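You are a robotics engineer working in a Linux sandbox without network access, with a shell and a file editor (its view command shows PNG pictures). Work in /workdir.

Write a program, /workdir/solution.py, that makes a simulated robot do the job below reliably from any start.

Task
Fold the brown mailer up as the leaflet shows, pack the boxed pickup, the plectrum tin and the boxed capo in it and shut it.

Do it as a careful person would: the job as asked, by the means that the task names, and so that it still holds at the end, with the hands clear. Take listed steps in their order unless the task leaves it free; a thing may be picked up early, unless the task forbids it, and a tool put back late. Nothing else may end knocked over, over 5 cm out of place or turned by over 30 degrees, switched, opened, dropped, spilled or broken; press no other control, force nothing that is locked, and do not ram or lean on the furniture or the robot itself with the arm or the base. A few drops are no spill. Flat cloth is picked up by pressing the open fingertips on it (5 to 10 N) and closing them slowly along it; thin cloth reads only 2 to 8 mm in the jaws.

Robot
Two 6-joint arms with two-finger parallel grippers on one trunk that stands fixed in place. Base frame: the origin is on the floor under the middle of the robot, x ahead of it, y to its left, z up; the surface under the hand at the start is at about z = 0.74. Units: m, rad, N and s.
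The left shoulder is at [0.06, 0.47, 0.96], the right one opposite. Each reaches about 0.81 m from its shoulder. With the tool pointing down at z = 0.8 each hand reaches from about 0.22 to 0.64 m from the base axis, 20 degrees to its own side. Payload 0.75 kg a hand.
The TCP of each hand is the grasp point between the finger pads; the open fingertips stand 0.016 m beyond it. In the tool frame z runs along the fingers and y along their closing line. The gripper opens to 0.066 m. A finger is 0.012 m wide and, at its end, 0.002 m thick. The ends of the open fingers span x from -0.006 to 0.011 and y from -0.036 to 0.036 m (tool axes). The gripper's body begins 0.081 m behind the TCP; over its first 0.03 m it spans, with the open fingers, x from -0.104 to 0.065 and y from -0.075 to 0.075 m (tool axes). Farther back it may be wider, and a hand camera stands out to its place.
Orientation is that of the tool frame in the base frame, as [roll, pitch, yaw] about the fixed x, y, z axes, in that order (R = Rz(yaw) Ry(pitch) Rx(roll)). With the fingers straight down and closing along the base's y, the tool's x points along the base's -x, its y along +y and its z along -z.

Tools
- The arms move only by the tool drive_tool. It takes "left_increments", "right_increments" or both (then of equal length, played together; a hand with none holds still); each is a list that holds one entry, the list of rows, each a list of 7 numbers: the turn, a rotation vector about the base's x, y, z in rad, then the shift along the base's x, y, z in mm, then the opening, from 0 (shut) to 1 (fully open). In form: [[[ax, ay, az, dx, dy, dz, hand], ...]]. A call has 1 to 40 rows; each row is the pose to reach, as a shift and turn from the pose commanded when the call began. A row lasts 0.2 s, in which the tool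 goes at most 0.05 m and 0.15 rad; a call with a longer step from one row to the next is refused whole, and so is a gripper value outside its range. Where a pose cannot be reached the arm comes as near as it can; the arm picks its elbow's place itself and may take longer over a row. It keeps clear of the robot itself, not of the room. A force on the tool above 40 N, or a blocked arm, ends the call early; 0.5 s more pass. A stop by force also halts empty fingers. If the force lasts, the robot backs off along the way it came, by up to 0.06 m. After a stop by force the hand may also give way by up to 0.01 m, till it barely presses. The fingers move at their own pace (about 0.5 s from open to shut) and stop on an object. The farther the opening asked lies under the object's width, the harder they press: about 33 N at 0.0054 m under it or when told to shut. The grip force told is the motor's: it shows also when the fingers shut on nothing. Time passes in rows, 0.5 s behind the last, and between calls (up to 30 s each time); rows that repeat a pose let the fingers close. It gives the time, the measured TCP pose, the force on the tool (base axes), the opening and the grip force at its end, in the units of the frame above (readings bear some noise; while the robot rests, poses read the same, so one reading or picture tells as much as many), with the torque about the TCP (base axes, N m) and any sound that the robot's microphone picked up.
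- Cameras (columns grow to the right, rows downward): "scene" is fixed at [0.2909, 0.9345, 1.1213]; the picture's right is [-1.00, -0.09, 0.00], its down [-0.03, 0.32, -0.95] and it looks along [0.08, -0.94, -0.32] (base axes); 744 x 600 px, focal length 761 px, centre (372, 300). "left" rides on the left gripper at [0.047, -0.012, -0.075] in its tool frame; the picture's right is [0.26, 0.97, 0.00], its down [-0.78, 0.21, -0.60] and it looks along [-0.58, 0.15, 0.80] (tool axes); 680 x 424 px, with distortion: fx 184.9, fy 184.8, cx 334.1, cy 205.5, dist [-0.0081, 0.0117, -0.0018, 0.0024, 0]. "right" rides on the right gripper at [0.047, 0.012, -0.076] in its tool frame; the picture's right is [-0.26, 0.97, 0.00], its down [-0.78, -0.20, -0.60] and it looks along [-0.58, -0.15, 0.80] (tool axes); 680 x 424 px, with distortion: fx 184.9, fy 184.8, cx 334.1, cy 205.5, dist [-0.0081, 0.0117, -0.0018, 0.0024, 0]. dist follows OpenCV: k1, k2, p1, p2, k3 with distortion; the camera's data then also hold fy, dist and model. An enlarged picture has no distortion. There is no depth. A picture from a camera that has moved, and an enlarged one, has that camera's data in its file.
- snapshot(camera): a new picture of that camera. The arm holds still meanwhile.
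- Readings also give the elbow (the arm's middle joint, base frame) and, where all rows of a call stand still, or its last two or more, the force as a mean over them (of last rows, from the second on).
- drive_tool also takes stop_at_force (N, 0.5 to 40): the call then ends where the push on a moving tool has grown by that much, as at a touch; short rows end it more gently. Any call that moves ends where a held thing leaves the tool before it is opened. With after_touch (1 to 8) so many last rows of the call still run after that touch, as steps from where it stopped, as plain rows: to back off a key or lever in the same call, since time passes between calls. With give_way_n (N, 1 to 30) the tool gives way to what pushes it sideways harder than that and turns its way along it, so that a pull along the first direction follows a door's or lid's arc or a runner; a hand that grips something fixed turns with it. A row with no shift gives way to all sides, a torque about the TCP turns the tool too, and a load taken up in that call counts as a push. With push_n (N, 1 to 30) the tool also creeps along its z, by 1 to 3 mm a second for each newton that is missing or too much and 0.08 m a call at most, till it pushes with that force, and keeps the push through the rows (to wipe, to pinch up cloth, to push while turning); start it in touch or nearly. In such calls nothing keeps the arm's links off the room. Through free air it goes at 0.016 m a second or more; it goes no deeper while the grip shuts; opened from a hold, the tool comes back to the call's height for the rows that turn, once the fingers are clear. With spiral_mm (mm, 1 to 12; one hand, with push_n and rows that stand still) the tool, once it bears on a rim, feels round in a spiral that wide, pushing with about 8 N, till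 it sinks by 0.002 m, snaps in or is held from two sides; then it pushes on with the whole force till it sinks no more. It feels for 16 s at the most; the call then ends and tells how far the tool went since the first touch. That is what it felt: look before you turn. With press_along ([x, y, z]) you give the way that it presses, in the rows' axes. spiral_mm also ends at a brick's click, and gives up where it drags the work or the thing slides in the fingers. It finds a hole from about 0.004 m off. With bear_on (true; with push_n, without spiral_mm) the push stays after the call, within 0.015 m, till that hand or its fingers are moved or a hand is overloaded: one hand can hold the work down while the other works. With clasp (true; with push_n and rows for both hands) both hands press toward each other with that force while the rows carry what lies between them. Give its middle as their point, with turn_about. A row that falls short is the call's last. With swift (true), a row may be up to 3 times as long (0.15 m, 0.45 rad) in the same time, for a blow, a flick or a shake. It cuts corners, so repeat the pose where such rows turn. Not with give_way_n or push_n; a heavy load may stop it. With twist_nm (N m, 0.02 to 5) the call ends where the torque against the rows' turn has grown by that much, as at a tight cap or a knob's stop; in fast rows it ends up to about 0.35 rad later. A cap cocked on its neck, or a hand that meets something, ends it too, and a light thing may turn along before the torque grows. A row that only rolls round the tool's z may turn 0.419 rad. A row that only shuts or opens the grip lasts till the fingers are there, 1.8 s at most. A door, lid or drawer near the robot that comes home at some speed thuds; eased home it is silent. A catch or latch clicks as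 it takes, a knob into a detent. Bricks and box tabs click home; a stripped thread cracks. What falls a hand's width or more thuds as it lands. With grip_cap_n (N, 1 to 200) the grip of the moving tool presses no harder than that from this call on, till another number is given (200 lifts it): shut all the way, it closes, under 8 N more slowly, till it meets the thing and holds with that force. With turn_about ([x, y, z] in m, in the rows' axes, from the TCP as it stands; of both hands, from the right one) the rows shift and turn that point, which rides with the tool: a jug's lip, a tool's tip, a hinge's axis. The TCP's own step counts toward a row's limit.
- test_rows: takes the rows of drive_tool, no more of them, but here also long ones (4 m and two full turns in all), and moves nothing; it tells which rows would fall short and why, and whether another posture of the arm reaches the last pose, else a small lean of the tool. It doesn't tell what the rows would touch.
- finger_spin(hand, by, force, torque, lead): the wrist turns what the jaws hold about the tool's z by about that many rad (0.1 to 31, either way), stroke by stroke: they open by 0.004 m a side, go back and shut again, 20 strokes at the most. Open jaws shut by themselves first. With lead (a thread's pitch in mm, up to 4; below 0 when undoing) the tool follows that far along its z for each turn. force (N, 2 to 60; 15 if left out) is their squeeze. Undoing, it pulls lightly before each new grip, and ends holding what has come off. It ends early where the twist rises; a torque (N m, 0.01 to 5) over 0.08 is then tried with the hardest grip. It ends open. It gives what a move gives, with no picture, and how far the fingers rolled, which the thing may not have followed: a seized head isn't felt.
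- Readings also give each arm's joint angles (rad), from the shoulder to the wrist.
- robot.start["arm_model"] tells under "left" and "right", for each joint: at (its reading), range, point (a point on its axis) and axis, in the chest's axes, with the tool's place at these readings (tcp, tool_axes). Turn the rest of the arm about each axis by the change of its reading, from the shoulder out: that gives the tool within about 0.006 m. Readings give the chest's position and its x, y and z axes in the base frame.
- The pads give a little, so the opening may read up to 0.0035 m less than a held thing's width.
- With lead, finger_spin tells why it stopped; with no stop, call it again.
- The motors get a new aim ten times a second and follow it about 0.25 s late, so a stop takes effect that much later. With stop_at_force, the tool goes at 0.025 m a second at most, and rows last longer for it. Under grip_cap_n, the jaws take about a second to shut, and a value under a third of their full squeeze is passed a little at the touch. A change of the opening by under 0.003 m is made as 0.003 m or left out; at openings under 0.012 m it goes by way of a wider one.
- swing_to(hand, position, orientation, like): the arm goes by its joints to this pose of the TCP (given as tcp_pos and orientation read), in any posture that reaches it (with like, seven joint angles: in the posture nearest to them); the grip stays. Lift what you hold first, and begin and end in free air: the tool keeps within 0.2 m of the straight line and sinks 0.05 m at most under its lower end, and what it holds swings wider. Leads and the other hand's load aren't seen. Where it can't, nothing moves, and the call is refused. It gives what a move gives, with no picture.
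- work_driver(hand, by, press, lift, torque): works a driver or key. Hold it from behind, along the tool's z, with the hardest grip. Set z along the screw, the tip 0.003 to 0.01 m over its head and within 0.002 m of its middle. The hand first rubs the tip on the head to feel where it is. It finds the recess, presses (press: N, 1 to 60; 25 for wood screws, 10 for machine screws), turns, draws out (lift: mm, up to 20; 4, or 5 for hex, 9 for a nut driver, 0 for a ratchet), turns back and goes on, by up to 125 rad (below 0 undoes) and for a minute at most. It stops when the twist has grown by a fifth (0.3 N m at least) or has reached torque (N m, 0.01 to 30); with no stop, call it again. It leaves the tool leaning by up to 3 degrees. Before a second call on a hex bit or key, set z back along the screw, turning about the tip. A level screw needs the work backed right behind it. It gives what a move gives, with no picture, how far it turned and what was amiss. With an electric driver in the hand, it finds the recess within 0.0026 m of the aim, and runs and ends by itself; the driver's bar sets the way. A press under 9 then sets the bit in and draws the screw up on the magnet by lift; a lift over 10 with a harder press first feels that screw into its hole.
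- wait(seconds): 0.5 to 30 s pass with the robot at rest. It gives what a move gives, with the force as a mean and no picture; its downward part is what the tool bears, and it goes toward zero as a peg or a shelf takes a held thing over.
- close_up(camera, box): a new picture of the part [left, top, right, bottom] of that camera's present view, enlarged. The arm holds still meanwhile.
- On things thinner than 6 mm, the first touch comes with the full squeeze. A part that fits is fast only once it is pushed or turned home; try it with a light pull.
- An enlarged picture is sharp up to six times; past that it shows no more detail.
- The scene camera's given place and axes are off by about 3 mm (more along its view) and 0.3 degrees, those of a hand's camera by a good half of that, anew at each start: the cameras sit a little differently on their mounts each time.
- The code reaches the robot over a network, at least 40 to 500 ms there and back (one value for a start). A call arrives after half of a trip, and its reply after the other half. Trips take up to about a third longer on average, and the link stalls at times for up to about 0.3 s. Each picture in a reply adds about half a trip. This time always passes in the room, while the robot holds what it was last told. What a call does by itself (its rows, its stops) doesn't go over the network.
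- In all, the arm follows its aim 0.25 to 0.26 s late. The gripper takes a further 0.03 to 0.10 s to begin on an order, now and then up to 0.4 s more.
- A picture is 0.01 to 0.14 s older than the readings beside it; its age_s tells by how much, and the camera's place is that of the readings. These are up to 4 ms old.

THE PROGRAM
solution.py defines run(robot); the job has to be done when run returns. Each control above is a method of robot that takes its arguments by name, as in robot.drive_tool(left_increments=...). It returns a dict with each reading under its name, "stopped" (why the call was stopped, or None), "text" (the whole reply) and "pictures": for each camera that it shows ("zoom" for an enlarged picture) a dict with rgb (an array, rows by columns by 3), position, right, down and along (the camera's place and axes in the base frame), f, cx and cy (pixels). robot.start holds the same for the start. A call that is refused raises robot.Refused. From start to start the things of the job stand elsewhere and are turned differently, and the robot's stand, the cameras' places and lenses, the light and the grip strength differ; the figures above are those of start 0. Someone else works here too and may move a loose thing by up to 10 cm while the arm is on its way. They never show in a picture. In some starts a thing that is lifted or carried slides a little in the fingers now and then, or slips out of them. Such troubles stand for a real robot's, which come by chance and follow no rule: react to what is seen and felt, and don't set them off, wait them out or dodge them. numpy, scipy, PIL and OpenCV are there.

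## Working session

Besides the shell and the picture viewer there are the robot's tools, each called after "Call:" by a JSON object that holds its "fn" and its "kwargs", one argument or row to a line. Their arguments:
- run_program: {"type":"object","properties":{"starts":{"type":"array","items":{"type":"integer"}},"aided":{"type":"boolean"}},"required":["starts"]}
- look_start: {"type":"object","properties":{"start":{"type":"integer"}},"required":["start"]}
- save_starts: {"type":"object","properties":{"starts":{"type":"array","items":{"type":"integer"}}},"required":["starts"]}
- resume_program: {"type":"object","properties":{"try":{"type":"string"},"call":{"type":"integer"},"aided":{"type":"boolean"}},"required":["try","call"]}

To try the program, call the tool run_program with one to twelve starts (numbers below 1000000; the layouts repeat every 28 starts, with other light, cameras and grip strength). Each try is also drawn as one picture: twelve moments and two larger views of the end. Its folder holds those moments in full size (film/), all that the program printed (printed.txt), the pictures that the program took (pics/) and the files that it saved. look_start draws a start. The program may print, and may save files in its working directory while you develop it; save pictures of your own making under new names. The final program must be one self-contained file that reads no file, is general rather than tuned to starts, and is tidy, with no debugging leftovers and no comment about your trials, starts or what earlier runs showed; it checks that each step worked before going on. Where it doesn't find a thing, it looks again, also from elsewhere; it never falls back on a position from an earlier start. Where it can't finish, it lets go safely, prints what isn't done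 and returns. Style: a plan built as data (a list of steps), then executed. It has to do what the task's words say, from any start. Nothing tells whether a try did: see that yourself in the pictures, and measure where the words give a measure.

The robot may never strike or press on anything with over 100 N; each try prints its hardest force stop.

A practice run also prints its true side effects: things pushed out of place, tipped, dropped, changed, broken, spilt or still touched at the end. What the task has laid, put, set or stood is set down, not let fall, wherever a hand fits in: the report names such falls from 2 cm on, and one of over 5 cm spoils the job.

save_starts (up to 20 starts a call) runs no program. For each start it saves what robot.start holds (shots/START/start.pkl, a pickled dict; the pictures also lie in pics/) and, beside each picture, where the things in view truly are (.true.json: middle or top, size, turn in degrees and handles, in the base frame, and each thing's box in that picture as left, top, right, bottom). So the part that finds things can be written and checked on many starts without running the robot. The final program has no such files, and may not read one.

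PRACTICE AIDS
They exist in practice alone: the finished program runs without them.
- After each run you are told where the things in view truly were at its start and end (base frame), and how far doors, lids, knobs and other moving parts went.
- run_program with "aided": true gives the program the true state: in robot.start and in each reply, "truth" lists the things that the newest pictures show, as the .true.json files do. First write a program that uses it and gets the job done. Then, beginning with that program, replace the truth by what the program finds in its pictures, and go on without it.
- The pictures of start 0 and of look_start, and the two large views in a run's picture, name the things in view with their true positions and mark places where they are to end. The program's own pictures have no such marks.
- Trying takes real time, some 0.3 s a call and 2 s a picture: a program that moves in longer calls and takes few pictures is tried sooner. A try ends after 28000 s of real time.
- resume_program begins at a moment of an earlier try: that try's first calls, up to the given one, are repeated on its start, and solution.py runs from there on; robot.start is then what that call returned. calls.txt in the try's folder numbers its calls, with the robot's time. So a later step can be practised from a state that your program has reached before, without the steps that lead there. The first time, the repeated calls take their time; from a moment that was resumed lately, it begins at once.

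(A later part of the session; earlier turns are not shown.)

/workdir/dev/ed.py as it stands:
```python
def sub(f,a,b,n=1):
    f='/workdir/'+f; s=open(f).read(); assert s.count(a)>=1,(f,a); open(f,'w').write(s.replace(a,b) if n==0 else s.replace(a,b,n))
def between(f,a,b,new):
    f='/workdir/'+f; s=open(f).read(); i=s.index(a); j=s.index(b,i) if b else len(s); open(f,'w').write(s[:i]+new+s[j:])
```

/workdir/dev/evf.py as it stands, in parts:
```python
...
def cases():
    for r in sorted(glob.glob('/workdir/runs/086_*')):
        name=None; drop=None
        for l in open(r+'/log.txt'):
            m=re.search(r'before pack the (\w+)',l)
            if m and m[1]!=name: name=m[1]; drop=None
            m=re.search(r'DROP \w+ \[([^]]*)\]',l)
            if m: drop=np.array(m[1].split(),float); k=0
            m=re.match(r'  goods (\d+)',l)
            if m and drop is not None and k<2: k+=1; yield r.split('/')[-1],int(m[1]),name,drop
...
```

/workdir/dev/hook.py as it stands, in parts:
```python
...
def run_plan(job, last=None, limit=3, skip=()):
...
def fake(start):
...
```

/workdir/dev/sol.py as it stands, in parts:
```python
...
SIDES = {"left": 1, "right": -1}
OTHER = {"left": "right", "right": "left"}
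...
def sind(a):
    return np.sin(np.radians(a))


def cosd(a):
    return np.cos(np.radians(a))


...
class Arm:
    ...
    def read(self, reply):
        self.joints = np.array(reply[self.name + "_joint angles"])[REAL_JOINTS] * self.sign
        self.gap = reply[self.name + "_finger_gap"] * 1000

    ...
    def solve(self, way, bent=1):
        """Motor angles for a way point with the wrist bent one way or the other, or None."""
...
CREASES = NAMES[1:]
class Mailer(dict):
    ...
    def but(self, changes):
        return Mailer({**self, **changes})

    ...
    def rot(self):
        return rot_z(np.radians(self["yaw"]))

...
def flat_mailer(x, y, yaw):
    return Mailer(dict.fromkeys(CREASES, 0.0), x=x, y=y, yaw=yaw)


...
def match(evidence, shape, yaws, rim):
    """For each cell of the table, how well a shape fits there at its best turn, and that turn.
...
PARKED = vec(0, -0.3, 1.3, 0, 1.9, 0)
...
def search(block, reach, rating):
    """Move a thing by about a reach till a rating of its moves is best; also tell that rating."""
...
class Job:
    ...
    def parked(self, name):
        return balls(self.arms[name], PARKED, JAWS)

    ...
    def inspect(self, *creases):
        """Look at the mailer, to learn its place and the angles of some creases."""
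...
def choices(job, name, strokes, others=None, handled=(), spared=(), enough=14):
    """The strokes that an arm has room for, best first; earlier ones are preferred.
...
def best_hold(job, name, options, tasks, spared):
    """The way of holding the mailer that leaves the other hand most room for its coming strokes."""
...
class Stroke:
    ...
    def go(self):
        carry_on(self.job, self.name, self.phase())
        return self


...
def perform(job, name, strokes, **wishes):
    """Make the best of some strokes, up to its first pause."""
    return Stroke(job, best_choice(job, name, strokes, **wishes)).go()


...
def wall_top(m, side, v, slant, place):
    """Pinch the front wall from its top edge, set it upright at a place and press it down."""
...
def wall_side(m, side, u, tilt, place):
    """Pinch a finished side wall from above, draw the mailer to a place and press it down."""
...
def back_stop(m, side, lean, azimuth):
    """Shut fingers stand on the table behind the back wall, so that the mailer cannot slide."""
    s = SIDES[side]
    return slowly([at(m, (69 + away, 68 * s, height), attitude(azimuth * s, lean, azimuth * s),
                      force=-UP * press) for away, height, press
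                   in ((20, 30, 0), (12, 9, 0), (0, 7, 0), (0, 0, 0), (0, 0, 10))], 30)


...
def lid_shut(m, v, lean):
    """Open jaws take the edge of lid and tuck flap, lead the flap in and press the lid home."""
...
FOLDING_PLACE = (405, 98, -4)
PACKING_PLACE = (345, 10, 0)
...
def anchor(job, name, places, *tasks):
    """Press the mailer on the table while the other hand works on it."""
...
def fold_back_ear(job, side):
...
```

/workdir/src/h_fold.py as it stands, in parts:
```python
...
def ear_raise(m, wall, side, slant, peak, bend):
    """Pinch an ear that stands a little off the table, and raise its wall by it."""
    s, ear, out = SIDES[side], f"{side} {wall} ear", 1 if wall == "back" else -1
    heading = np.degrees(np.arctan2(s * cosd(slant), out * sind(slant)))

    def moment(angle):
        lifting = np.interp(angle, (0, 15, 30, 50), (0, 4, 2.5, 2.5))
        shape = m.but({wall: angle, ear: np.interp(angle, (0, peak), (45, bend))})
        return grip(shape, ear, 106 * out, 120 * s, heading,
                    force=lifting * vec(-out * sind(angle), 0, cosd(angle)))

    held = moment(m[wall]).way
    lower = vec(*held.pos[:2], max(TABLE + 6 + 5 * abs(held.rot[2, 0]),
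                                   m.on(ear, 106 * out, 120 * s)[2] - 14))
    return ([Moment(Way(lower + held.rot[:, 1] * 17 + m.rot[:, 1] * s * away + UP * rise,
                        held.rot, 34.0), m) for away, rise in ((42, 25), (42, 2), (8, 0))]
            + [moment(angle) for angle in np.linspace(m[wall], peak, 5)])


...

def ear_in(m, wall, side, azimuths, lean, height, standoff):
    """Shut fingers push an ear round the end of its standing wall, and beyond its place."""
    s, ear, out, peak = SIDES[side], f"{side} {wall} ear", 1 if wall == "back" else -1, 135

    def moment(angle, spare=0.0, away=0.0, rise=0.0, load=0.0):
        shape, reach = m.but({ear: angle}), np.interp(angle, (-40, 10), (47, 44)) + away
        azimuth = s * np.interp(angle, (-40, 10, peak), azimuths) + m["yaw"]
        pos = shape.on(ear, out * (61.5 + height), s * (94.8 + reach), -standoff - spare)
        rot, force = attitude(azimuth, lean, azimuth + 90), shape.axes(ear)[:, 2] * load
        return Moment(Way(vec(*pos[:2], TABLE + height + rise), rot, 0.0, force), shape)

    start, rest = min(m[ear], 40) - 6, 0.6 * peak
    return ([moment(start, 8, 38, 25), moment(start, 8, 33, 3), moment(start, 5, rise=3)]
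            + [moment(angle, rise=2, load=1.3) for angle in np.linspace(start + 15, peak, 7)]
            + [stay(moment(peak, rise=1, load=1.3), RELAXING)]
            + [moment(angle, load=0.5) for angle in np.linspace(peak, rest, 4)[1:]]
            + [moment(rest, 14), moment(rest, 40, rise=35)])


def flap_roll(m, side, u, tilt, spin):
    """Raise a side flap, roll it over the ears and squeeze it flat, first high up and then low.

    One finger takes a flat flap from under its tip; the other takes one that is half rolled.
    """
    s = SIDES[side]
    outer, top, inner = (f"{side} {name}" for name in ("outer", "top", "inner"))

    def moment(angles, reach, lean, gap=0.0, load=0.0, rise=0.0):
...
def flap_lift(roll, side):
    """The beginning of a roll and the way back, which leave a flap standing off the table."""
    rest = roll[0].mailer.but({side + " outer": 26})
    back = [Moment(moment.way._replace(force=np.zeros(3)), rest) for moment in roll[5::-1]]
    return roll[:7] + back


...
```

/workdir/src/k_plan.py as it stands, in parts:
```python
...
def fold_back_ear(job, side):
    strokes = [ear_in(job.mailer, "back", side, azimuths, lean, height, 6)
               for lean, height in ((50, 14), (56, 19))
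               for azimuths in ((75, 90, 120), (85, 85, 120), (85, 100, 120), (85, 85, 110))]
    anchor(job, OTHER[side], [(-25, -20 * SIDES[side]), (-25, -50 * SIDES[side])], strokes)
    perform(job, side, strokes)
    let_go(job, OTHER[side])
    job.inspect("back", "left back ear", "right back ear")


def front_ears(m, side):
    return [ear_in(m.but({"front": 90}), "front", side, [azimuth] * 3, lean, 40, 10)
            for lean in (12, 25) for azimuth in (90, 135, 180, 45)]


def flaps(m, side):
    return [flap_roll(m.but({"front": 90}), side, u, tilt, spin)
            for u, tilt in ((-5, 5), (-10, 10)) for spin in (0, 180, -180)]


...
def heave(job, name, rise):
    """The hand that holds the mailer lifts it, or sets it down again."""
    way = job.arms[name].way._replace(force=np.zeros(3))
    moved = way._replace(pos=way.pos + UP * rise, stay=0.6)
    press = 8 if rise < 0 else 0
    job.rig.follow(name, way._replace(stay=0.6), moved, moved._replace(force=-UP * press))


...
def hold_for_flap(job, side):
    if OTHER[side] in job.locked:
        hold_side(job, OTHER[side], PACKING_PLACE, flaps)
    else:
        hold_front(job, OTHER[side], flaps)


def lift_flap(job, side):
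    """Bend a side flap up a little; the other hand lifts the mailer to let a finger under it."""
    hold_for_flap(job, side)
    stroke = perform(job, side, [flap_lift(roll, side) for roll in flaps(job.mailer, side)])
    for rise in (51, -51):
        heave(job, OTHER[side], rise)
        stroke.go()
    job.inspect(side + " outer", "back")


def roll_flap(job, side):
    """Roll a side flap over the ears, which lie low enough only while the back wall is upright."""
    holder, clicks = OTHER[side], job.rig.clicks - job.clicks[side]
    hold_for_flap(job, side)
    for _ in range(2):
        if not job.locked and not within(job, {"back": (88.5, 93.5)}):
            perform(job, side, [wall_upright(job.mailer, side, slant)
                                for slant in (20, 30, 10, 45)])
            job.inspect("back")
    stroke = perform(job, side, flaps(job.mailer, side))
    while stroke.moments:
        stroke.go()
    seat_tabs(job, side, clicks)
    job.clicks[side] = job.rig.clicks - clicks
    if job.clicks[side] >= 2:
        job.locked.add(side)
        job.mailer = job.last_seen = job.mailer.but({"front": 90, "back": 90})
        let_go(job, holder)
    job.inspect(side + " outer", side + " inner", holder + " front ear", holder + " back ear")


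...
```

View /workdir/pics/m101.png

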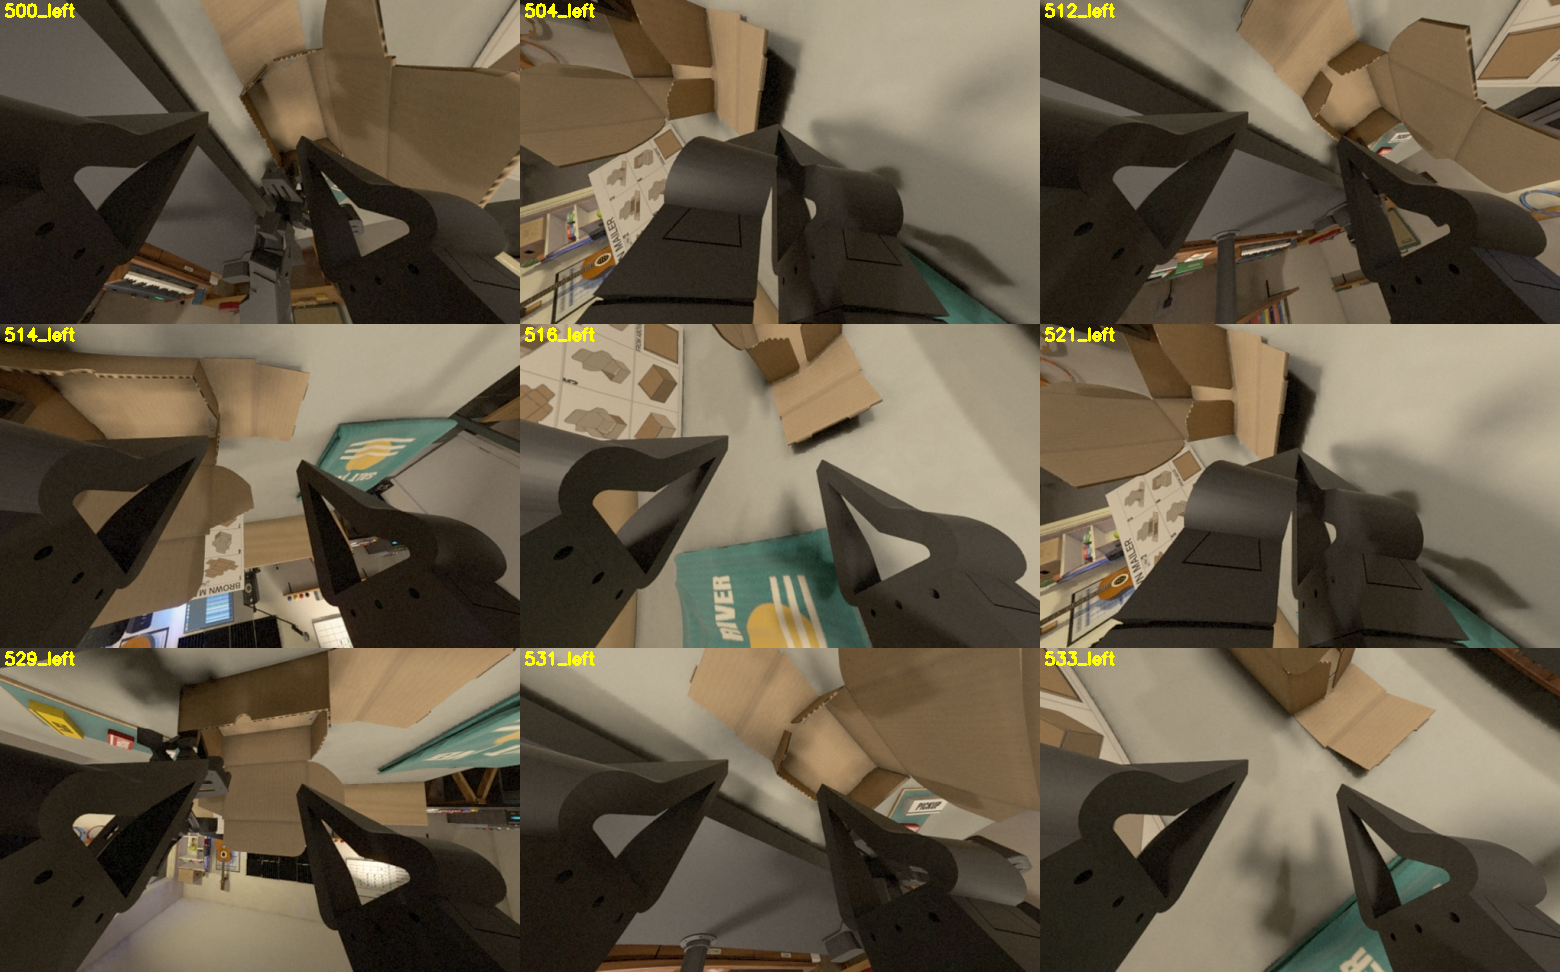

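```bash
cd /workdir; grep -B3 -H "STOP.*force" runs/08[2-8]_start*/log.txt | cut -c1-190 | sed 's/runs\///; s/\/log.txt//' | tail -50
```

```text
088_start94-  look 800 v3 a0.87 lid=90 tuck=89 x=373 y=93 yaw=2 moved [-5 -1 -3] OFF LW 86/98
088_start94-== CP 800 before put the board back x1 t=2946
088_start94-    800 right 15 at [ -88. -434.    4.] lean 0 az 0 close 147 q345 [-0.   0.6 -0.6]
088_start94:  STOP 804 stopped in row 12 (right hand): the force on the tool passed its limit at 40 N (the readings are from after the stop); the commanded pose is now the measu
```

```bash
cd /workdir; cat src/a_core.py | sed -n 60,344p
```

```text
def rot_z(a):
    c, s = np.cos(a), np.sin(a)
    return np.array([[c, -s, 0], [s, c, 0], [0, 0, 1]])


def about_u(degrees):
    return rot_x(np.radians(degrees))


def about_v(degrees):
    return rot_y(np.radians(degrees))


def about_w(degrees):
    return rot_z(np.radians(degrees))


def bearing(v):
    return np.degrees(np.arctan2(v[1], v[0]))


def rot_exp(v):
    return cv2.Rodrigues(np.asarray(v, float))[0]


def rot_log(matrix):
    return Rotation.from_matrix(matrix).as_rotvec()


def attitude(azimuth, lean, closing):
    """Tool axes of a hand that leans towards an azimuth, its jaws closing along another one."""
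    z = -vec(cosd(azimuth) * sind(lean), sind(azimuth) * sind(lean), cosd(lean))
    x = unit(np.cross(vec(cosd(closing), sind(closing), 0), z))
    return np.stack([x, np.cross(z, x), z], axis=1)


# ------------------------------------------------------------------ the arms

JAWS = 66.0
FULL_GRIP = 200
TIP = vec(3.5, 0, 16)
STIFFNESS = vec(50, 265, 227, 78, 37, 10.4) * 1e3
SAG = vec(0, 3.0, 1.6, 14, 8, 0) * 1e-6
FRICTION = vec(2.2, 4.0, 4.5, 2.0, 2.5, 2.0) * 1e-3
FRICTION_PER_LOAD = vec(0, 1.2, 0.4, 0, 0, 0) * 1e-6
HAND_IN_LINK = np.array([[0, 0, 1.0], [0, 1, 0], [-1, 0, 0]])
REAL_JOINTS = [0, 1, 3, 4, 5, 6]

# A place for the point between the fingertips, with the opening, the force to press with,
# the speed (mm/s) on the way there and the seconds to stay.
Way = namedtuple("Way", "pos rot gap force speed stay", defaults=(0.0, np.zeros(3), 45.0, 0.0))
Pose = namedtuple("Pose", "pos rot gap station")


def shoulder_of(name):
    return vec(60, 470 * SIDES[name], 0)


class Arm:
    """Kinematics of one arm, its calibration, and what it has last been told."""

    def __init__(self, name, start):
        model = start["arm_model"][name]
        points = np.array(model["point"]) * 1000
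        self.name = name
        self.sign = vec(-1, 1, 1, -1, 1, -1) if name == "left" else np.ones(6)
        self.shoulder = np.array(start["chest position"]) * 1000 + points[1]
        upper = points[3] - points[1]
        self.upper = np.linalg.norm(upper)
        self.fore = np.linalg.norm(points[5] - points[3])
        self.hand = np.linalg.norm(np.array(model["tcp"]) * 1000 - points[5])
        outward = np.cross(model["axis"][1], UP)
        self.crook = np.arctan2(upper @ outward, upper[2]) - model["at"][1]
        self.limits = np.array(model["range"])[REAL_JOINTS].T + [[0.06], [-0.06]]
        self.limits[1, 2] = 2.75  # bent further, the elbow brings the hand too near the robot
        self.offset = np.zeros(6)
        self.camera_shift, self.white = np.zeros(3), None
        self.bias = np.zeros(6)
        self.sliding = np.zeros(6)
        self.read(start)
        self.way = Way(*self.tip(), JAWS)
        self.halt()

    def halt(self):
        """Take the place where the arm stands as the one that it is aiming at."""
        self.goal, self.sent = self.joints, self.chain(self.joints)[:2]
        self.way = Way(*self.tip(), self.way.gap)

    def read(self, reply):
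        self.joints = np.array(reply[self.name + "_joint angles"])[REAL_JOINTS] * self.sign
        self.gap = reply[self.name + "_finger_gap"] * 1000

    def chain(self, q):
        """TCP, tool axes, joint axes and joint points at the joint angles q."""
        waist = rot_z(q[0])
        elbow = self.shoulder + waist @ rot_y(q[1] + self.crook)[:, 2] * self.upper
        fore = waist @ rot_y(q[1] + q[2] - np.pi / 2)
        wrist = elbow + fore[:, 0] * self.fore
        rolled = fore @ rot_x(q[3])
        bent = rolled @ rot_y(q[4])
        rot = bent @ rot_x(q[5]) @ HAND_IN_LINK
        axes = np.array([UP, waist[:, 1], waist[:, 1], fore[:, 0], rolled[:, 1], bent[:, 0]])
        points = np.array([self.shoulder, self.shoulder, elbow, wrist, wrist, wrist])
        return wrist + rot[:, 2] * self.hand, rot, axes, points

    def tip(self, q=None):
        """True pose of the point between the fingertips at motor angles q (the present ones)."""
        pos, rot = self.chain((self.joints if q is None else q) + self.offset)[:2]
        return pos + rot @ TIP, rot

    def radius(self, pos):
        return np.linalg.norm((pos - self.shoulder)[:2])

    def solve(self, way, bent=1):
        """Motor angles for a way point with the wrist bent one way or the other, or None."""
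        reach = way.pos - way.rot @ (TIP + UP * self.hand) - self.shoulder
        radius = np.hypot(reach[0], reach[1])
        cosine = (reach @ reach - self.upper ** 2 - self.fore ** 2) / (2 * self.upper * self.fore)
        if abs(cosine) > 0.992:
            return None
        bend = np.arccos(cosine)
        waist = np.arctan2(reach[1], reach[0])
        lift = (np.arctan2(radius, reach[2]) - self.crook
                - np.arctan2(self.fore * np.sin(bend), self.upper + self.fore * cosine))
        elbow = bend + self.crook
        m = (rot_z(waist) @ rot_y(lift + elbow - np.pi / 2)).T @ way.rot @ HAND_IN_LINK.T
        roll, spin = np.arctan2(bent * vec(m[1, 0], m[0, 1]), bent * vec(-m[2, 0], m[0, 2]))
        pitch = bent * np.arccos(np.clip(m[0, 0], -1, 1))
        q = vec(waist, lift, elbow, roll, pitch, spin) - self.offset
        within = np.all(q > self.limits[0]) and np.all(q < self.limits[1])
        return q if within and abs(pitch) > 0.15 else None

    def aim(self, q, force):
        """Angles to command so that the soft joints come to rest at q, pressing with force."""
        pos, rot, axes, points = self.chain(q)
        masses = ((7.85, (points[1] + points[2]) / 2, 2), (7.35, (points[2] + points[3]) / 2, 3),
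                  (8.8, points[3] + rot @ vec(-8, 0, 85), 6))
        weight = np.zeros(6)
        for newtons, centre, carriers in masses:
            weight[:carriers] -= (newtons * np.cross(axes, centre - points)[:, 2])[:carriers]
        pressing = np.cross(axes, pos + rot @ TIP - points) @ force
        friction = FRICTION + FRICTION_PER_LOAD * np.abs(weight)
        return q + self.bias - SAG * weight + friction * self.sliding + pressing / STIFFNESS

    def cartesian(self, ways, start=None, least=1):
        """Stations (angles, way) a fifth of a second apart on straight lines through ways."""
        stations, (q, last) = [], start or (self.goal, self.way)
        for way in ways:
            spin = rot_log(way.rot @ last.rot.T)
            count = int(np.ceil(max(np.linalg.norm(way.pos - last.pos) / (way.speed / 5),
                                    np.linalg.norm(spin) / 0.125,
                                    np.linalg.norm(way.force - last.force) / 2.5,
                                    abs(way.gap - last.gap) / (way.speed / 3), least)))
            for t in np.arange(1, count + 1) / count:
                between = Way(last.pos + t * (way.pos - last.pos), rot_exp(t * spin) @ last.rot,
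                              last.gap + t * (way.gap - last.gap),
                              last.force + t * (way.force - last.force))
                before, q = q, self.solve(between, np.sign(q[4]))
                if q is None or np.abs(q - before).max() > 1.5:
                    raise Failed(f"the {self.name} hand cannot reach {between.pos.round()}")
                stations.append((q, between))
            stay = max(way.stay, 0.6 * ((way.gap > 0) != (last.gap > 0)))
            stations += stations[-1:] * round(stay * 5)
            last = way
        return stations

    def jointwise(self, postures, gap):
        """Stations on straight lines in joint space through postures."""
        stations, last = [], self.goal
        for q in postures:
            poses = [self.tip(last + t * (q - last)) for t in np.linspace(0, 1, 7)]
            count = int(np.ceil(max(max(np.linalg.norm(b[0] - a[0]) / 38,
                                        np.linalg.norm(rot_log(b[1] @ a[1].T)) / 0.13)
                                    for a, b in zip(poses, poses[1:])) * 6 + 1e-6))
            count = max(count, int(np.abs(q - last).max() / 0.2) + 1)
            for t in np.arange(1, count + 1) / count:
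                between = last + t * (q - last)
                stations.append((between, Way(*self.tip(between), gap)))
            last = q
        return stations

    def commands(self, stations):
        """Poses to send for stations, each within a row's reach of the last."""
        poses, (pos, rot) = [], self.sent
        for index, (q, way) in enumerate(stations):
            self.sliding = np.clip(self.sliding + (q - self.goal) / 0.003, -1, 1)
            self.goal, self.way = q, way
            new_pos, new_rot = self.chain(self.aim(q, way.force))[:2]
            spin = rot_log(new_rot @ rot.T)
            count = int(max(np.linalg.norm(new_pos - pos) / 49, np.linalg.norm(spin) / 0.147)) + 1
            poses += [Pose(pos + t * (new_pos - pos), rot_exp(t * spin) @ rot, way.gap, index)
                      for t in np.arange(1, count + 1) / count]
            pos, rot = new_pos, new_rot
        return poses


class Rig:
    """Both arms behind the robot's controls."""

    def __init__(self, robot):
        self.robot = robot
        self.arms = {name: Arm(name, robot.start) for name in SIDES}
        self.reply, self.clicks = robot.start, 0
        self.laden, self.fumbled, self.parted = False, False, None
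        self.cap, self.caps = FULL_GRIP, dict.fromkeys(SIDES, FULL_GRIP)

    def take(self, reply):
        self.reply = reply
        self.clicks += (reply.get("heard") or "").count("click")
        for arm in self.arms.values():
            arm.read(reply)

    def unload(self):
        """Note where the right hand has parted from the thing that it carried."""
        if self.laden:
            self.parted = self.arms["right"].tip()[0]
        self.cap, self.laden = FULL_GRIP, False

    def swing(self, name, q):
        """Go to a posture by an absolute command, which tells what the arm is aiming at."""
        arm = self.arms[name]
        arm.sliding, arm.bias = np.sign(q - arm.joints), np.zeros(6)
        arm.sent = arm.chain(arm.aim(q, np.zeros(3)))[:2]
        self.take(self.robot.swing_to(
            hand=name, position=(arm.sent[0] / 1000).tolist(),
            orientation=Rotation.from_matrix(arm.sent[1]).as_euler("xyz").tolist(),
            like=np.insert(q * arm.sign, 2, 0).tolist()))
        arm.goal, arm.way = q, Way(*arm.tip(q), arm.way.gap)

    def send(self, poses):
        """One call with as many poses for each of its hands; returns the row that it stopped in."""
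        arguments = {}
        for name, part in poses.items():
            pos, rot = self.arms[name].sent
            if self.caps[name] != self.cap:
                arguments["grip_cap_n"] = self.caps[name] = self.cap
            arguments[name + "_increments"] = [[
                [*rot_log(pose.rot @ rot.T).tolist(), *(pose.pos - pos).tolist(),
                 float(np.clip(pose.gap / JAWS, 0, 1))] for pose in part]]
            self.arms[name].sent = part[-1][:2]
        self.take(self.robot.drive_tool(**arguments))
        stopped = self.reply["stopped"]
        if stopped:
            for name in poses:
                self.arms[name].halt()
            if "left the tool" not in stopped:
                raise Failed(stopped)
            if self.laden:
                self.fumbled = True
                self.unload()
                raise Failed(stopped)
            return int(re.search(r"\d+|$", stopped)[0] or 1)
        return None

    def play(self, stations, rest=1):
        """Send the stations of one or both arms, then stand still for some rows.

        Where card merely slides out of the jaws, the move is taken up again.
        """
        poses = {name: self.arms[name].commands(part) for name, part in stations.items()}
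        total = max(map(len, poses.values())) + rest
        poses = {name: part + part[-1:] * (total - len(part)) for name, part in poses.items()}
        for first in range(0, total, 40):
            row = self.send({name: part[first:first + 40] for name, part in poses.items()})
            if row is not None:
                return self.play({name: stations[name][part[min(first + row, total - 1)].station:]
                                  for name, part in poses.items()}, rest)
        for name in poses:
            if np.abs(self.arms[name].goal - self.arms[name].joints).max() > 0.35:
                self.swing(name, self.arms[name].joints)
                raise Failed(f"the {name} arm did not get where it was sent")

    def follow(self, name, *ways, rest=1):
        self.play({name: self.arms[name].cartesian(ways)}, rest)

    def trim(self, name):
        """With the hand in free air: take out what is left of the joints' tracking error."""
        arm = self.arms[name]
        if np.abs(arm.goal - arm.joints).max() > 0.1:
            raise Failed(f"something is in the way of the {name} arm")
        if np.linalg.norm(arm.tip()[0] - arm.way.pos) > 1.2:
            goal, way = arm.goal, arm.way
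            arm.bias = arm.bias + goal - arm.joints
            arm.goal = arm.joints
            self.play({name: [(goal, way)]})
```

```bash
cd /workdir; for s in 101 105; do echo == $s; awk '{printf "%s:%s:%s ", $1,int($2),substr($4,1,2)}' runs/089_start$s/calls.txt | tr ' ' '\n' | awk -F: '$2>600 && $2<900' | tr '\n' ' '; echo; ls runs/089_start$s/pics/*.png | sed 's/.*\///; s/.png//' | awk -F_ '$1>190 && $1<300' | tr '\n' ' '; echo; done; ls runs/089_start101/film runs/089_start105/film | tr '\n' ' '; cat runs/089_start101/pics/249_*.json 2>/dev/null | head -c 600
```

```text
== 101
193:601:dr 194:601:sn 195:609:dr 196:618:dr 197:627:dr 198:635:dr 199:642:dr 200:645:dr 201:649:dr 202:657:dr 203:659:sw 204:664:dr 205:665:sn 206:670:dr 207:678:dr 208:678:sn 209:681:dr 210:681:sn 211:687:dr 212:697:dr 213:698:dr 214:698:sn 215:701:dr 216:705:dr 217:706:dr 218:706:sn 219:709:dr 220:711:dr 221:715:dr 222:716:sw 223:718:dr 224:726:dr 225:727:sw 226:728:sw 227:733:dr 228:733:sn 229:737:dr 230:737:sn 231:741:dr 232:746:dr 233:746:sn 234:751:dr 235:764:dr 236:765:dr 237:765:sn 238:768:dr 239:772:dr 240:772:sn 241:781:dr 242:783:dr 243:787:dr 244:787:sn 245:791:dr 246:791:sn 247:795:dr 248:795:sn 249:799:dr 250:805:dr 251:806:dr 252:806:sn 253:812:dr 254:815:dr 255:820:dr 256:826:dr 257:826:sn 258:831:dr 259:831:sn 260:836:dr 261:836:sn 262:841:dr 263:848:dr 264:849:dr 265:849:sn 266:853:dr 267:856:dr 268:860:dr 269:862:dr 270:866:dr 271:866:sn 272:871:dr 273:871:sn 274:875:dr 275:875:sn 276:878:dr 277:883:dr 278:884:dr 279:884:sn 280:893:dr 
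192_left 194_left 198_right 202_right 206_left 217_left 219_left 223_right 227_left 234_right 246_right 250_left 252_left 256_right 261_left 271_left 273_left 277_right 281_right 284_left 289_left 291_left 293_left 297_left 
== 105
182:601:sn 183:610:dr 184:618:dr 185:627:dr 186:636:dr 187:643:dr 188:646:dr 189:651:dr 190:658:dr 191:661:sw 192:666:dr 193:667:sn 194:673:dr 195:678:dr 196:678:sn 197:682:dr 198:682:sn 199:689:dr 200:699:dr 201:700:dr 202:700:sn 203:703:dr 204:708:dr 205:709:dr 206:709:sn 207:712:dr 208:714:dr 209:718:dr 210:719:sw 211:722:dr 212:731:dr 213:732:sw 214:733:sw 215:741:dr 216:741:sn 217:749:dr 218:749:sn 219:752:dr 220:752:sn 221:757:dr 222:770:dr 223:771:dr 224:772:sn 225:774:dr 226:780:dr 227:781:dr 228:781:sn 229:790:dr 230:792:dr 231:796:dr 232:796:sn 233:800:dr 234:800:sn 235:804:dr 236:805:sn 237:808:dr 238:815:dr 239:816:dr 240:816:sn 241:823:dr 242:826:dr 243:832:dr 244:838:dr 245:839:sn 246:841:dr 247:842:sn 248:848:dr 249:848:sn 250:854:dr 251:862:dr 252:863:dr 253:864:sn 254:868:dr 255:871:dr 256:875:dr 257:878:dr 258:883:dr 259:883:sn 260:887:dr 261:888:sn 262:891:dr 263:891:sn 264:895:dr 
191_right 195_left 206_left 208_left 211_right 216_left 222_right 235_right 239_left 241_left 245_right 249_left 260_right 262_right 264_right 269_right 273_left 278_left 280_left 282_left 286_left 292_right 294_right 296_right 
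runs/089_start101/film: 00_0s.png 01_46s.png 02_96s.png 03_151s.png 04_235s.png 05_337s.png 06_536s.png 07_747s.png 08_977s.png 09_1145s.png 10_1348s.png 11_1564s.png  runs/089_start105/film: 00_0s.png 01_52s.png 02_127s.png 03_215s.png 04_357s.png 05_572s.png 06_883s.png 07_1102s.png 08_1361s.png 09_1679s.png 10_2084s.png 11_2479s.png 
```

```bash
cd /workdir; python3 - <<'E'
import re,glob,collections
T=collections.defaultdict(list)
for f in sorted(glob.glob('runs/08[1-8]_start*/log.txt')):
    L=open(f).read().split('\n')
    for i,l in enumerate(L):
        m=re.match(r'  look \d+ v\d a\S+ back=(\d+) ([LR]FE)=(\d+) x',l)
        if m:
            s=re.search(r'(left|right) (-?\d+) at \[(.*?)\] lean (\d+) az (-?\d+) close (-?\d+) q345 \[(.*)\]',L[i-1])
            if s: T[m[2],s[4],s[5],s[6]].append(int(m[3]))
        m=re.match(r'  look \d+ v\d a\S+ back=(\d+) LBE=(-?\d+) RBE=(-?\d+) x',l)
        if m:
            s=re.search(r'(left|right) (-?\d+) at \[(.*?)\] lean (\d+) az (-?\d+) close (-?\d+) q345 \[(.*)\]',L[i-1])
            if s and int(s[4])>45: T[s[1]+'BE',s[4],s[5]].append(int(m[2 if s[1]=='left' else 3]))
for k,v in sorted(T.items()): print(k,sorted(v))
E
grep -h -A1 -B1 -E "look .* LO=[0-9]+ x" runs/08[1-8]_start*/log.txt | grep look | awk '{print $5}' | tr '\n' ' '; echo;  grep -h -E "look .* LFE=[0-9]+ LBE=[0-9]+ RO=9" runs/08[1-8]_start*/log.txt | awk '{print $5,$6}' | tr '\n' ';'
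```

```text
('LFE', '12', '135', '45') [84, 86, 86, 86, 86, 87, 87, 87, 88, 88, 88, 88, 89, 90, 90, 91, 91, 92, 92, 93, 95]
('LFE', '12', '90', '-180') [85]
('LFE', '25', '90', '-180') [78, 79, 82]
('LFE', '25', '90', '180') [77, 80, 80, 80, 80, 80, 81, 81, 82, 82, 86]
('RFE', '12', '-135', '-45') [78, 83, 83, 85, 86, 89, 89, 89, 90, 90, 91, 92, 94]
('RFE', '12', '-135', '135') [84, 84, 85, 86, 86, 87, 87, 88, 88, 88, 89, 89, 90, 92, 92, 93, 94]
('RFE', '12', '-90', '-180') [90]
('RFE', '12', '-90', '180') [87, 88]
('RFE', '25', '-135', '135') [94]
('leftBE', '56', '75') [75, 76, 76, 77, 77, 77, 78, 78, 78, 78, 79, 79, 79, 80, 81, 81, 81, 81, 82, 83, 83, 84]
('leftBE', '56', '76') [77, 78, 78, 78, 80, 80]
('leftBE', '56', '77') [76, 78]
('leftBE', '56', '78') [78, 79]
('leftBE', '56', '79') [79, 82]
('leftBE', '56', '85') [46, 74]
('leftBE', '56', '96') [78]
('rightBE', '56', '-75') [80]
('rightBE', '56', '-76') [78, 79]
('rightBE', '56', '-77') [81]
('rightBE', '56', '-79') [80]
('rightBE', '56', '-85') [72, 74, 75, 76, 77, 78, 78, 78, 78, 78, 78, 79, 79, 79, 79, 79, 80, 80, 81, 81, 81, 81, 81, 81, 82, 82, 82, 83, 85]
back=90 back=90 back=90 back=90 back=90 back=90 back=90 back=90 back=90 back=90 back=90 back=90 back=90 back=90 back=90 back=90 back=90 back=90 back=90 back=90 back=90 back=90 back=90 back=90 back=90 back=90 back=90 back=90 back=90 back=90 
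LFE=92 LBE=80;LFE=79 LBE=82;LFE=81 LBE=82;LFE=95 LBE=75;LFE=80 LBE=77;LFE=89 LBE=79;LFE=87 LBE=83;LFE=80 LBE=77;LFE=80 LBE=81;LFE=86 LBE=84;LFE=78 LBE=79;LFE=86 LBE=81;LFE=81 LBE=76;LFE=79 LBE=85;LFE=85 LBE=80;LFE=87 LBE=78;LFE=81 LBE=81;LFE=88 LBE=80;LFE=79 LBE=79;LFE=80 LBE=81;LFE=92 LBE=81;LFE=87 LBE=86;LFE=91 LBE=83;LFE=92 LBE=77;LFE=88 LBE=79;LFE=87 LBE=83;LFE=89 LBE=82;LFE=89 LBE=79;LFE=87 LBE=79;LFE=77 LBE=80;
```

```bash
cd /workdir; cp -r src src_089
cat dev/ed.py; python3 - <<'E'
import sys; sys.path.insert(0,'dev')
from ed import *
sub('src/h_fold.py','def ear_in(m, wall, side, azimuths, lean, height, standoff):','def ear_in(m, wall, side, azimuths, lean, height, standoff, peak):')
sub('src/h_fold.py','''    s, ear, out, peak = SIDES[side], f"{side} {wall} ear", 1 if wall == "back" else -1, 135
''','''    s, ear, out = SIDES[side], f"{side} {wall} ear", 1 if wall == "back" else -1
''')
sub('src/h_fold.py','''def flap_roll(''','''def ear_from_above(m, wall, side, azimuth, lean, peak):
    """The same with steep fingers; the more they lean off the ear, the further they must go."""
    facing = peak if wall == "back" else 180 - peak
    return ear_in(m, wall, side, [azimuth] * 3, lean, 40, 10,
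                  peak + 40 * sind(lean) * cosd(azimuth - facing))


def flap_roll(''')
sub('src/k_plan.py','lean, height, 6)\n','lean, height, 6, peak)\n               for peak in (140, 135)')
sub('src/k_plan.py','for peak in (140, 135)               for lean','for peak in (140, 135) for lean')
between('src/k_plan.py','def front_ears(m, side):','def flaps(m, side):','''def front_ears(m, side, peak=135):
    return [ear_from_above(m.but({"front": 90}), "front", side, azimuth, lean, peak)
            for lean in (12, 25) for azimuth in (90, 135, 180, 45)]


def back_ears(m, side, peak):
    return [ear_from_above(m, "back", side, azimuth, lean, peak - 14)
            for lean in (25, 35, 45) for azimuth in (135, 110, 160)]


''')
between('src/k_plan.py','def lift_flap(job, side):','def roll_flap(job, side):','''def clear_ears(job, side, least):
    """Push further on ears that have sprung back so far that they overhang the side flap."""
    for ear, strokes in ((side + " front ear", front_ears), (side + " back ear", back_ears)):
        if job.mailer[ear] < least:
            with suppress(Cramped):
                perform(job, side, strokes(job.mailer, side, 145))
                job.inspect(ear)


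def lift_flap(job, side):
    """Bend a side flap up a little; the other hand lifts the mailer to let a finger under it."""
    hold_for_flap(job, side)
    clear_ears(job, side, 77 if job.locked else 72)
    stroke = perform(job, side, [flap_lift(roll, side) for roll in flaps(job.mailer, side)])
    for rise in (51, -51):
        heave(job, OTHER[side], rise)
        stroke.go()
    job.inspect(side + " outer", "back")
    if job.mailer[side + " outer"] < 13:
        clear_ears(job, side, 86)


''')
E
sed -n '/def fold_back_ear/,/def flaps/p' src/k_plan.py; grep -n "^def \|^[A-Z]" src/k_plan.py | sed -n 14,32p
```

```text
def sub(f,a,b,n=1):
    f='/workdir/'+f; s=open(f).read(); assert s.count(a)>=1,(f,a); open(f,'w').write(s.replace(a,b) if n==0 else s.replace(a,b,n))
def between(f,a,b,new):
    f='/workdir/'+f; s=open(f).read(); i=s.index(a); j=s.index(b,i) if b else len(s); open(f,'w').write(s[:i]+new+s[j:])
def fold_back_ear(job, side):
    strokes = [ear_in(job.mailer, "back", side, azimuths, lean, height, 6, peak)
               for peak in (140, 135) for lean, height in ((50, 14), (56, 19))
               for azimuths in ((75, 90, 120), (85, 85, 120), (85, 100, 120), (85, 85, 110))]
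    anchor(job, OTHER[side], [(-25, -20 * SIDES[side]), (-25, -50 * SIDES[side])], strokes)
    perform(job, side, strokes)
    let_go(job, OTHER[side])
    job.inspect("back", "left back ear", "right back ear")


def front_ears(m, side, peak=135):
    return [ear_from_above(m.but({"front": 90}), "front", side, azimuth, lean, peak)
            for lean in (12, 25) for azimuth in (90, 135, 180, 45)]


def back_ears(m, side, peak):
    return [ear_from_above(m, "back", side, azimuth, lean, peak - 14)
            for lean in (25, 35, 45) for azimuth in (135, 110, 160)]


def flaps(m, side):
62:def is_near(job, place, slack):
67:def working_place(job):
71:def blank_is_square(job):
76:def square_blank(job):
97:def anchor(job, name, places, *tasks):
106:def perform_hold(job, name, what, options, tasks, spared=()):
112:def raise_wall(job, wall):
142:def fold_back_wall(job):
162:def fold_back_ear(job, side):
172:def front_ears(m, side, peak=135):
177:def back_ears(m, side, peak):
182:def flaps(m, side):
187:def hold_front(job, name, *tasks):
205:def fold_front_ear(job, side):
214:def hold_side(job, name, place, *tasks):
227:def heave(job, name, rise):
235:def seat_tabs(job, side, clicks):
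264:def hold_for_flap(job, side):
271:def clear_ears(job, side, least):
```

```bash
cd /workdir; python3 - <<'E'
import sys; sys.path.insert(0,'dev')
from ed import *
sub('src/k_plan.py','lean, peak - 14)','lean, peak)')
sub('src/h_fold.py','peak + 40 * sind(lean) * cosd(azimuth - facing))','peak + min(40 * sind(lean) * cosd(azimuth - facing), 12))')
E
cat > dev/x.py <<'E'
def experiment(job):
    run_plan(job, limit=4)
E
sh dev/build.sh dev/hook.py dev/x.py; cat dev/feas.py | head -30; cat > dev/feas2.py <<'E'
import sol, numpy as np, itertools
from sol import *
sol.DRY=True
job=fake(2); job.things={}
def box(place, **k): return flat_mailer(*place).but({'front':90,'back':88,'left front ear':76,'right front ear':76,'left back ear':74,'right back ear':74, **k})
def best(name, strokes, **w):
    c=choices(job,name,strokes,enough=99,**w); return c[0] if c else None
def show(c, strokes): 
    if not c: return '-'
    k=[i for i,s in enumerate(strokes) if np.allclose(s[-4].way.pos,c.stroke[-4].way.pos) and np.allclose(s[-4].way.rot[:,2],c.stroke[-4].way.rot[:,2]) and np.allclose(s[1].way.rot[:,2],c.stroke[1].way.rot[:,2])]
    return '%.0f#%s'%(c.score,k[0])
def hold(name, what, options, tasks, spared=()):
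    h=best_hold(job,name,options,tasks,spared); a=job.arms[name]; a.goal=a.solve(h.stroke[-1].way,np.sign(h.start[4])); a.way=h.stroke[-1].way
def park():
    for a in job.arms.values(): a.goal=PARKED
# low back ears
for side in SIDES:
  for place in [(405,98,-4),(398,95,-3),(410,92,2),(415,100,-4),(395,105,-6)]:
    m=job.mailer=flat_mailer(*place).but({'back':90,'left back ear':-36 if side=='left' else 80,'right back ear':-36}); park()
    out=[]
    for peak in (140,135):
        st=[ear_in(m,'back',side,az,lean,h,6,peak) for lean,h in ((50,14),(56,19)) for az in ((75,90,120),(85,85,120),(85,100,120),(85,85,110))]
        out.append(show(best(side,st),st))
    print('low back ear',side,place,out)
# re-push right, front held by left
m=job.mailer=box(FOLDING_PLACE); park()
hold('left','',[wall_top(m,'left',v,s,FOLDING_PLACE) for s in (25,35,45,15) for v in (15,30,0,50,65)],[front_ears(m,'right'),flaps(m,'right')],['left front ear'])
for f in (front_ears,back_ears): st=f(m,'right',145); print('right',f.__name__,show(best('right',st),st))
for top in (0,35):
    m=job.mailer=box(PACKING_PLACE,**{'right outer':90,'right top':90,'right inner':90,'right front ear':90,'right back ear':90,'left top':top}); park()
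    hold('right','',[wall_side(m,'right',u,t,PACKING_PLACE) for u,t in ((-10,25),(-20,15),(0,35),(-25,25))],[flaps(m,'left')])
    for f in (front_ears,back_ears): st=f(m,'left',145); print('left',top,f.__name__,show(best('left',st),st))
E
cd dev; time python3 feas2.py
```

```text
import sol,sys; from sol import *
from multiprocessing import Pool
job=offline('081_start65',161); sol.DRY=True; base=job.mailer
class Got(Exception): pass
def ph(job,name,what,options,tasks,spared=()): raise Got(best_hold(job,name,options,tasks,spared).score)
sol.perform_hold=ph; sol.let_go=lambda *a:0
def test(m,f,*a):
    job.mailer=m
    try: f(job,*a)
    except Got as g: return '%2.0f'%g.args[0]
    except Failed: return ' .'
def one(p):
    m=base.moved(p).but({'back':88})
    return '/'.join((test(m.but({'left back ear':-44}),fold_back_ear,'left'),test(m.but({'right back ear':-46}),fold_back_ear,'right'),test(m.but({'right back ear':80,'back':86}),raise_wall,'front')))
if __name__=='__main__':
  xs=(380,390,400,410,420)
  with Pool(2) as P:
    for yaw in (-8,-4,0,4):
        for y in (80,100,120):
            print('yaw %3d y %3d'%(yaw,y),' | '.join(P.map(one,[(x,y,yaw) for x in xs])))
low back ear left (405, 98, -4) ['7#4', '11#5']
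low back ear left (398, 95, -3) ['7#4', '11#4']
low back ear left (410, 92, 2) ['7#4', '9#4']
low back ear left (415, 100, -4) ['7#5', '11#5']
low back ear left (395, 105, -6) ['7#4', '11#5']
low back ear right (405, 98, -4) ['0#5', '1#5']
low back ear right (398, 95, -3) ['1#5', '2#5']
low back ear right (410, 92, 2) ['1#5', '1#5']
low back ear right (415, 100, -4) ['-1#4', '-0#5']
low back ear right (395, 105, -6) ['1#4', '2#4']
right front_ears 14#1
right back_ears 6#5
left 0 front_ears 5#1
left 0 back_ears 2#5
left 35 front_ears 5#1
left 35 back_ears 2#5
real	0m9.252s
user	0m9.380s
sys	0m0.064s
```

```bash
cd /workdir; python3 - <<'E'
import sys; sys.path.insert(0,'dev')
from ed import *
between('src/k_plan.py','def fold_back_ear(job, side):','    anchor(job, OTHER[side], [(-25','''def fold_back_ear(job, side):
    """Turn a back ear in; the left one further, as its wall will be fast when the flap meets it."""
    peak = 140 if side == "left" else 135
    strokes = [ear_in(job.mailer, "back", side, azimuths, lean, height, 6, peak)
               for lean, height in ((50, 14), (56, 19))
               for azimuths in ((75, 90, 120), (85, 85, 120), (85, 100, 120), (85, 85, 110))]
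''')
E
sh dev/build.sh dev/hook.py dev/x.py; grep -h -E "look .* lid=[0-9]+ tuck=[0-9]+ LW=[0-9]+ RW=[0-9]+ x" runs/08[2-8]_start*/log.txt | awk '{print $5,$6,$7,$8,$9,$10,$11}' | tr '\n' ';'; echo; grep -h -A3 "before shut the lid" runs/08[2-8]_start*/log.txt | grep -E "^    [0-9]+ (left|right)|TROUBLE" | awk '{print $2,$3,$(NF-10),$(NF-9),$(NF-8),$(NF-7),$(NF-6)}' | tr '\n' ';'
cat > dev/feas3.py <<'E'
import sol, numpy as np, itertools
from sol import *
from multiprocessing import Pool
sol.DRY=True
job=fake(2); job.things={}
for a in job.arms.values(): a.goal=PARKED
def box(place, **k): return flat_mailer(*place).but({c:90 for c in CREASES}).but({'lid':30,'tuck':60,'left wing':95,'right wing':95, **k})
def test(m, side, stops, lids):
    job.mailer=m; s=SIDES[side]
    strokes=[lid_shut(m,v*-s,lean*-s) for v,lean in lids]
    try: return '%2.0f'%best_hold(job,side,[back_stop(m,side,l,a) for l,a in stops],[strokes],()).score
    except Failed: return ' .' if choices(job,OTHER[side],strokes,job.parked(side)) else ' x'
A=[(l,a) for l in (42,35) for a in (72,80)]; L=[(v,l) for v in (-55,-45) for l in (0,-15,15,-30)]
B=A+[(l,a) for l in (48,42,35,28) for a in (62,88,50)]
def one(p):
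    m=box(p); return '/'.join((test(m,'right',A,L),test(m,'right',B,L),test(m,'left',A,L)))
if __name__=='__main__':
  with Pool(2) as P:
    for yaw in (-8,0,8):
        for y in (70,100,130):
            print('yaw %3d y %3d'%(yaw,y),' | '.join(P.map(one,[(x,y,yaw) for x in (330,350,370,390,410,430)])))
E
cd dev; time python3 feas3.py
```

```text
lid=32 tuck=63 LW=100 RW=95 x=380 y=100 yaw=-0;lid=32 tuck=62 LW=100 RW=98 x=375 y=98 yaw=-3;lid=33 tuck=60 LW=97 RW=100 x=377 y=99 yaw=3;lid=33 tuck=64 LW=93 RW=95 x=381 y=103 yaw=3;lid=32 tuck=59 LW=94 RW=99 x=374 y=94 yaw=2;lid=32 tuck=58 LW=98 RW=95 x=380 y=98 yaw=1;lid=33 tuck=58 LW=97 RW=96 x=372 y=99 yaw=0;lid=33 tuck=61 LW=97 RW=97 x=380 y=91 yaw=6;lid=33 tuck=56 LW=99 RW=98 x=371 y=97 yaw=-1;lid=33 tuck=60 LW=99 RW=90 x=370 y=99 yaw=2;lid=33 tuck=59 LW=99 RW=97 x=373 y=101 yaw=2;lid=32 tuck=62 LW=99 RW=102 x=373 y=97 yaw=0;lid=32 tuck=61 LW=95 RW=98 x=373 y=95 yaw=4;lid=31 tuck=60 LW=100 RW=95 x=377 y=93 yaw=2;lid=34 tuck=59 LW=86 RW=100 x=378 y=94 yaw=5;lid=33 tuck=57 LW=100 RW=100 x=370 y=105 yaw=5;lid=34 tuck=58 LW=99 RW=87 x=371 y=101 yaw=0;
right 14 7.] lean 42 az -80;left 15 130.] lean 3 az 0;right 15 42 az -72 close 108;left 15 130.] lean 4 az 0;right 10 lean 42 az -80 close;left 15 131.] lean 4 az -0;right 7 lean 35 az -80 close;left 15 130.] lean 2 az -0;right 14 7.] lean 42 az -80;left 15 131.] lean 5 az -0;right 14 7.] lean 42 az -80;left 15 132.] lean 5 az -0;right 15 lean 42 az -80 close;left 15 131.] lean 5 az 0;right 3 7.] lean 42 az -80;left 15 131.] lean 4 az -0;right 15 7.] lean 42 az -80;left 15 132.] lean 7 az 0;right 15 7.] lean 42 az -80;left 15 131.] lean 5 az 0;right 12 7.] lean 42 az -80;left 15 131.] lean 5 az 0;right 15 lean 42 az -80 close;left 15 130.] lean 3 az -0;right 11 7.] lean 42 az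 -80;left 15 131.] lean 4 az 0;right 15 lean 42 az -80 close;left 15 131.] lean 4 az -0;right 13 lean 42 az -72 close;left 15 123.] lean 12 az -180;right 6 lean 42 az -80 close;left 15 131.] lean 5 az 0;right 7 lean 35 az -80 close;left 15 132.] lean 6 az -0;right 15 7.] lean 42 az -80;left 15 132.] lean 6 az -0;yaw  -8 y  70 15/15/15 | 15/15/15 | 15/15/ 6 | 15/15/ x | 15/15/ x | 13/13/ x
yaw  -8 y 100 15/15/ x | 15/15/ x | 15/15/ x | 15/15/ x | 15/15/ x | 11/15/ x
yaw  -8 y 130 15/15/ x | 15/15/ x | 15/15/ x | 15/15/ x |  9/15/ x |  ./10/ x
yaw   0 y  70 15/15/15 | 15/15/12 | 15/15/ x | 15/15/ x | 12/15/ x |  ./12/ x
yaw   0 y 100 15/15/ x | 15/15/ x | 15/15/ x | 10/15/ x |  ./11/ x |  ./ 0/ x
yaw   0 y 130 14/14/ x | 15/15/ x |  8/15/ x |  ./10/ x |  ./ ./ x |  ./ ./ x
yaw   8 y  70 15/15/14 | 15/15/ x | 11/15/ x |  ./13/ x |  ./ 1/ x |  ./ ./ x
yaw   8 y 100 15/15/ x |  9/15/ x |  ./11/ x |  ./ ./ x |  ./ ./ x |  ./ ./ x
yaw   8 y 130  6/15/ x |  ./ 8/ x |  ./ ./ x |  ./ ./ x |  ./ ./ x |  ./ ./ x
real	0m21.099s
user	0m38.906s
sys	0m0.120s
```

```bash
cd /workdir; cat > dev/feas4.py <<'E'
from feas3 import *
opts=[(l,a) for l in (48,42,35,28,20) for a in (62,72,80,88,96,105)]
for p in [(380,95,6),(390,100,8),(380,110,8),(410,100,3)]:
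    m=job.mailer=box(p)
    print(p,' '.join('%d/%d:%s'%(l,a,sc(job,'right',back_stop(m,'right',l,a)).split()[0]) for l,a in opts if sc(job,'right',back_stop(m,'right',l,a))!='.'))
m=job.mailer=box((390,100,8)); why(job,'right',[back_stop(m,'right',l,a) for l,a in [(42,80),(42,88),(35,88),(28,88)]])
E
cd dev; python3 feas4.py
```

```text
(380, 95, 6) 48/88:4+ 48/96:4+ 48/105:4+ 42/80:-6- 42/88:7+ 42/96:8+ 42/105:1+ 35/88:5+ 35/96:3+ 35/105:-1+ 28/88:-0+ 28/96:-2+
(390, 100, 8) 48/96:4+ 48/105:4+ 42/96:6+ 42/105:1+ 35/96:3+ 35/105:-1+
(380, 110, 8) 48/88:-6- 48/96:4+ 48/105:4+ 42/88:-6- 42/96:6+ 42/105:1+ 35/96:3+ 35/105:-1+
(410, 100, 3) 48/88:-4- 48/96:4+ 48/105:4+ 42/88:-4- 42/96:8+ 42/105:1+ 35/96:3+ 35/105:-1+
     opt 0 -999 unreach@0 | -999 unreach@0
     opt 1 -999 unreach@1 | -999 unreach@0
     opt 2 -999 unreach@0 | -999 unreach@0
     opt 3 -999 unreach@0 | -999 unreach@0
```

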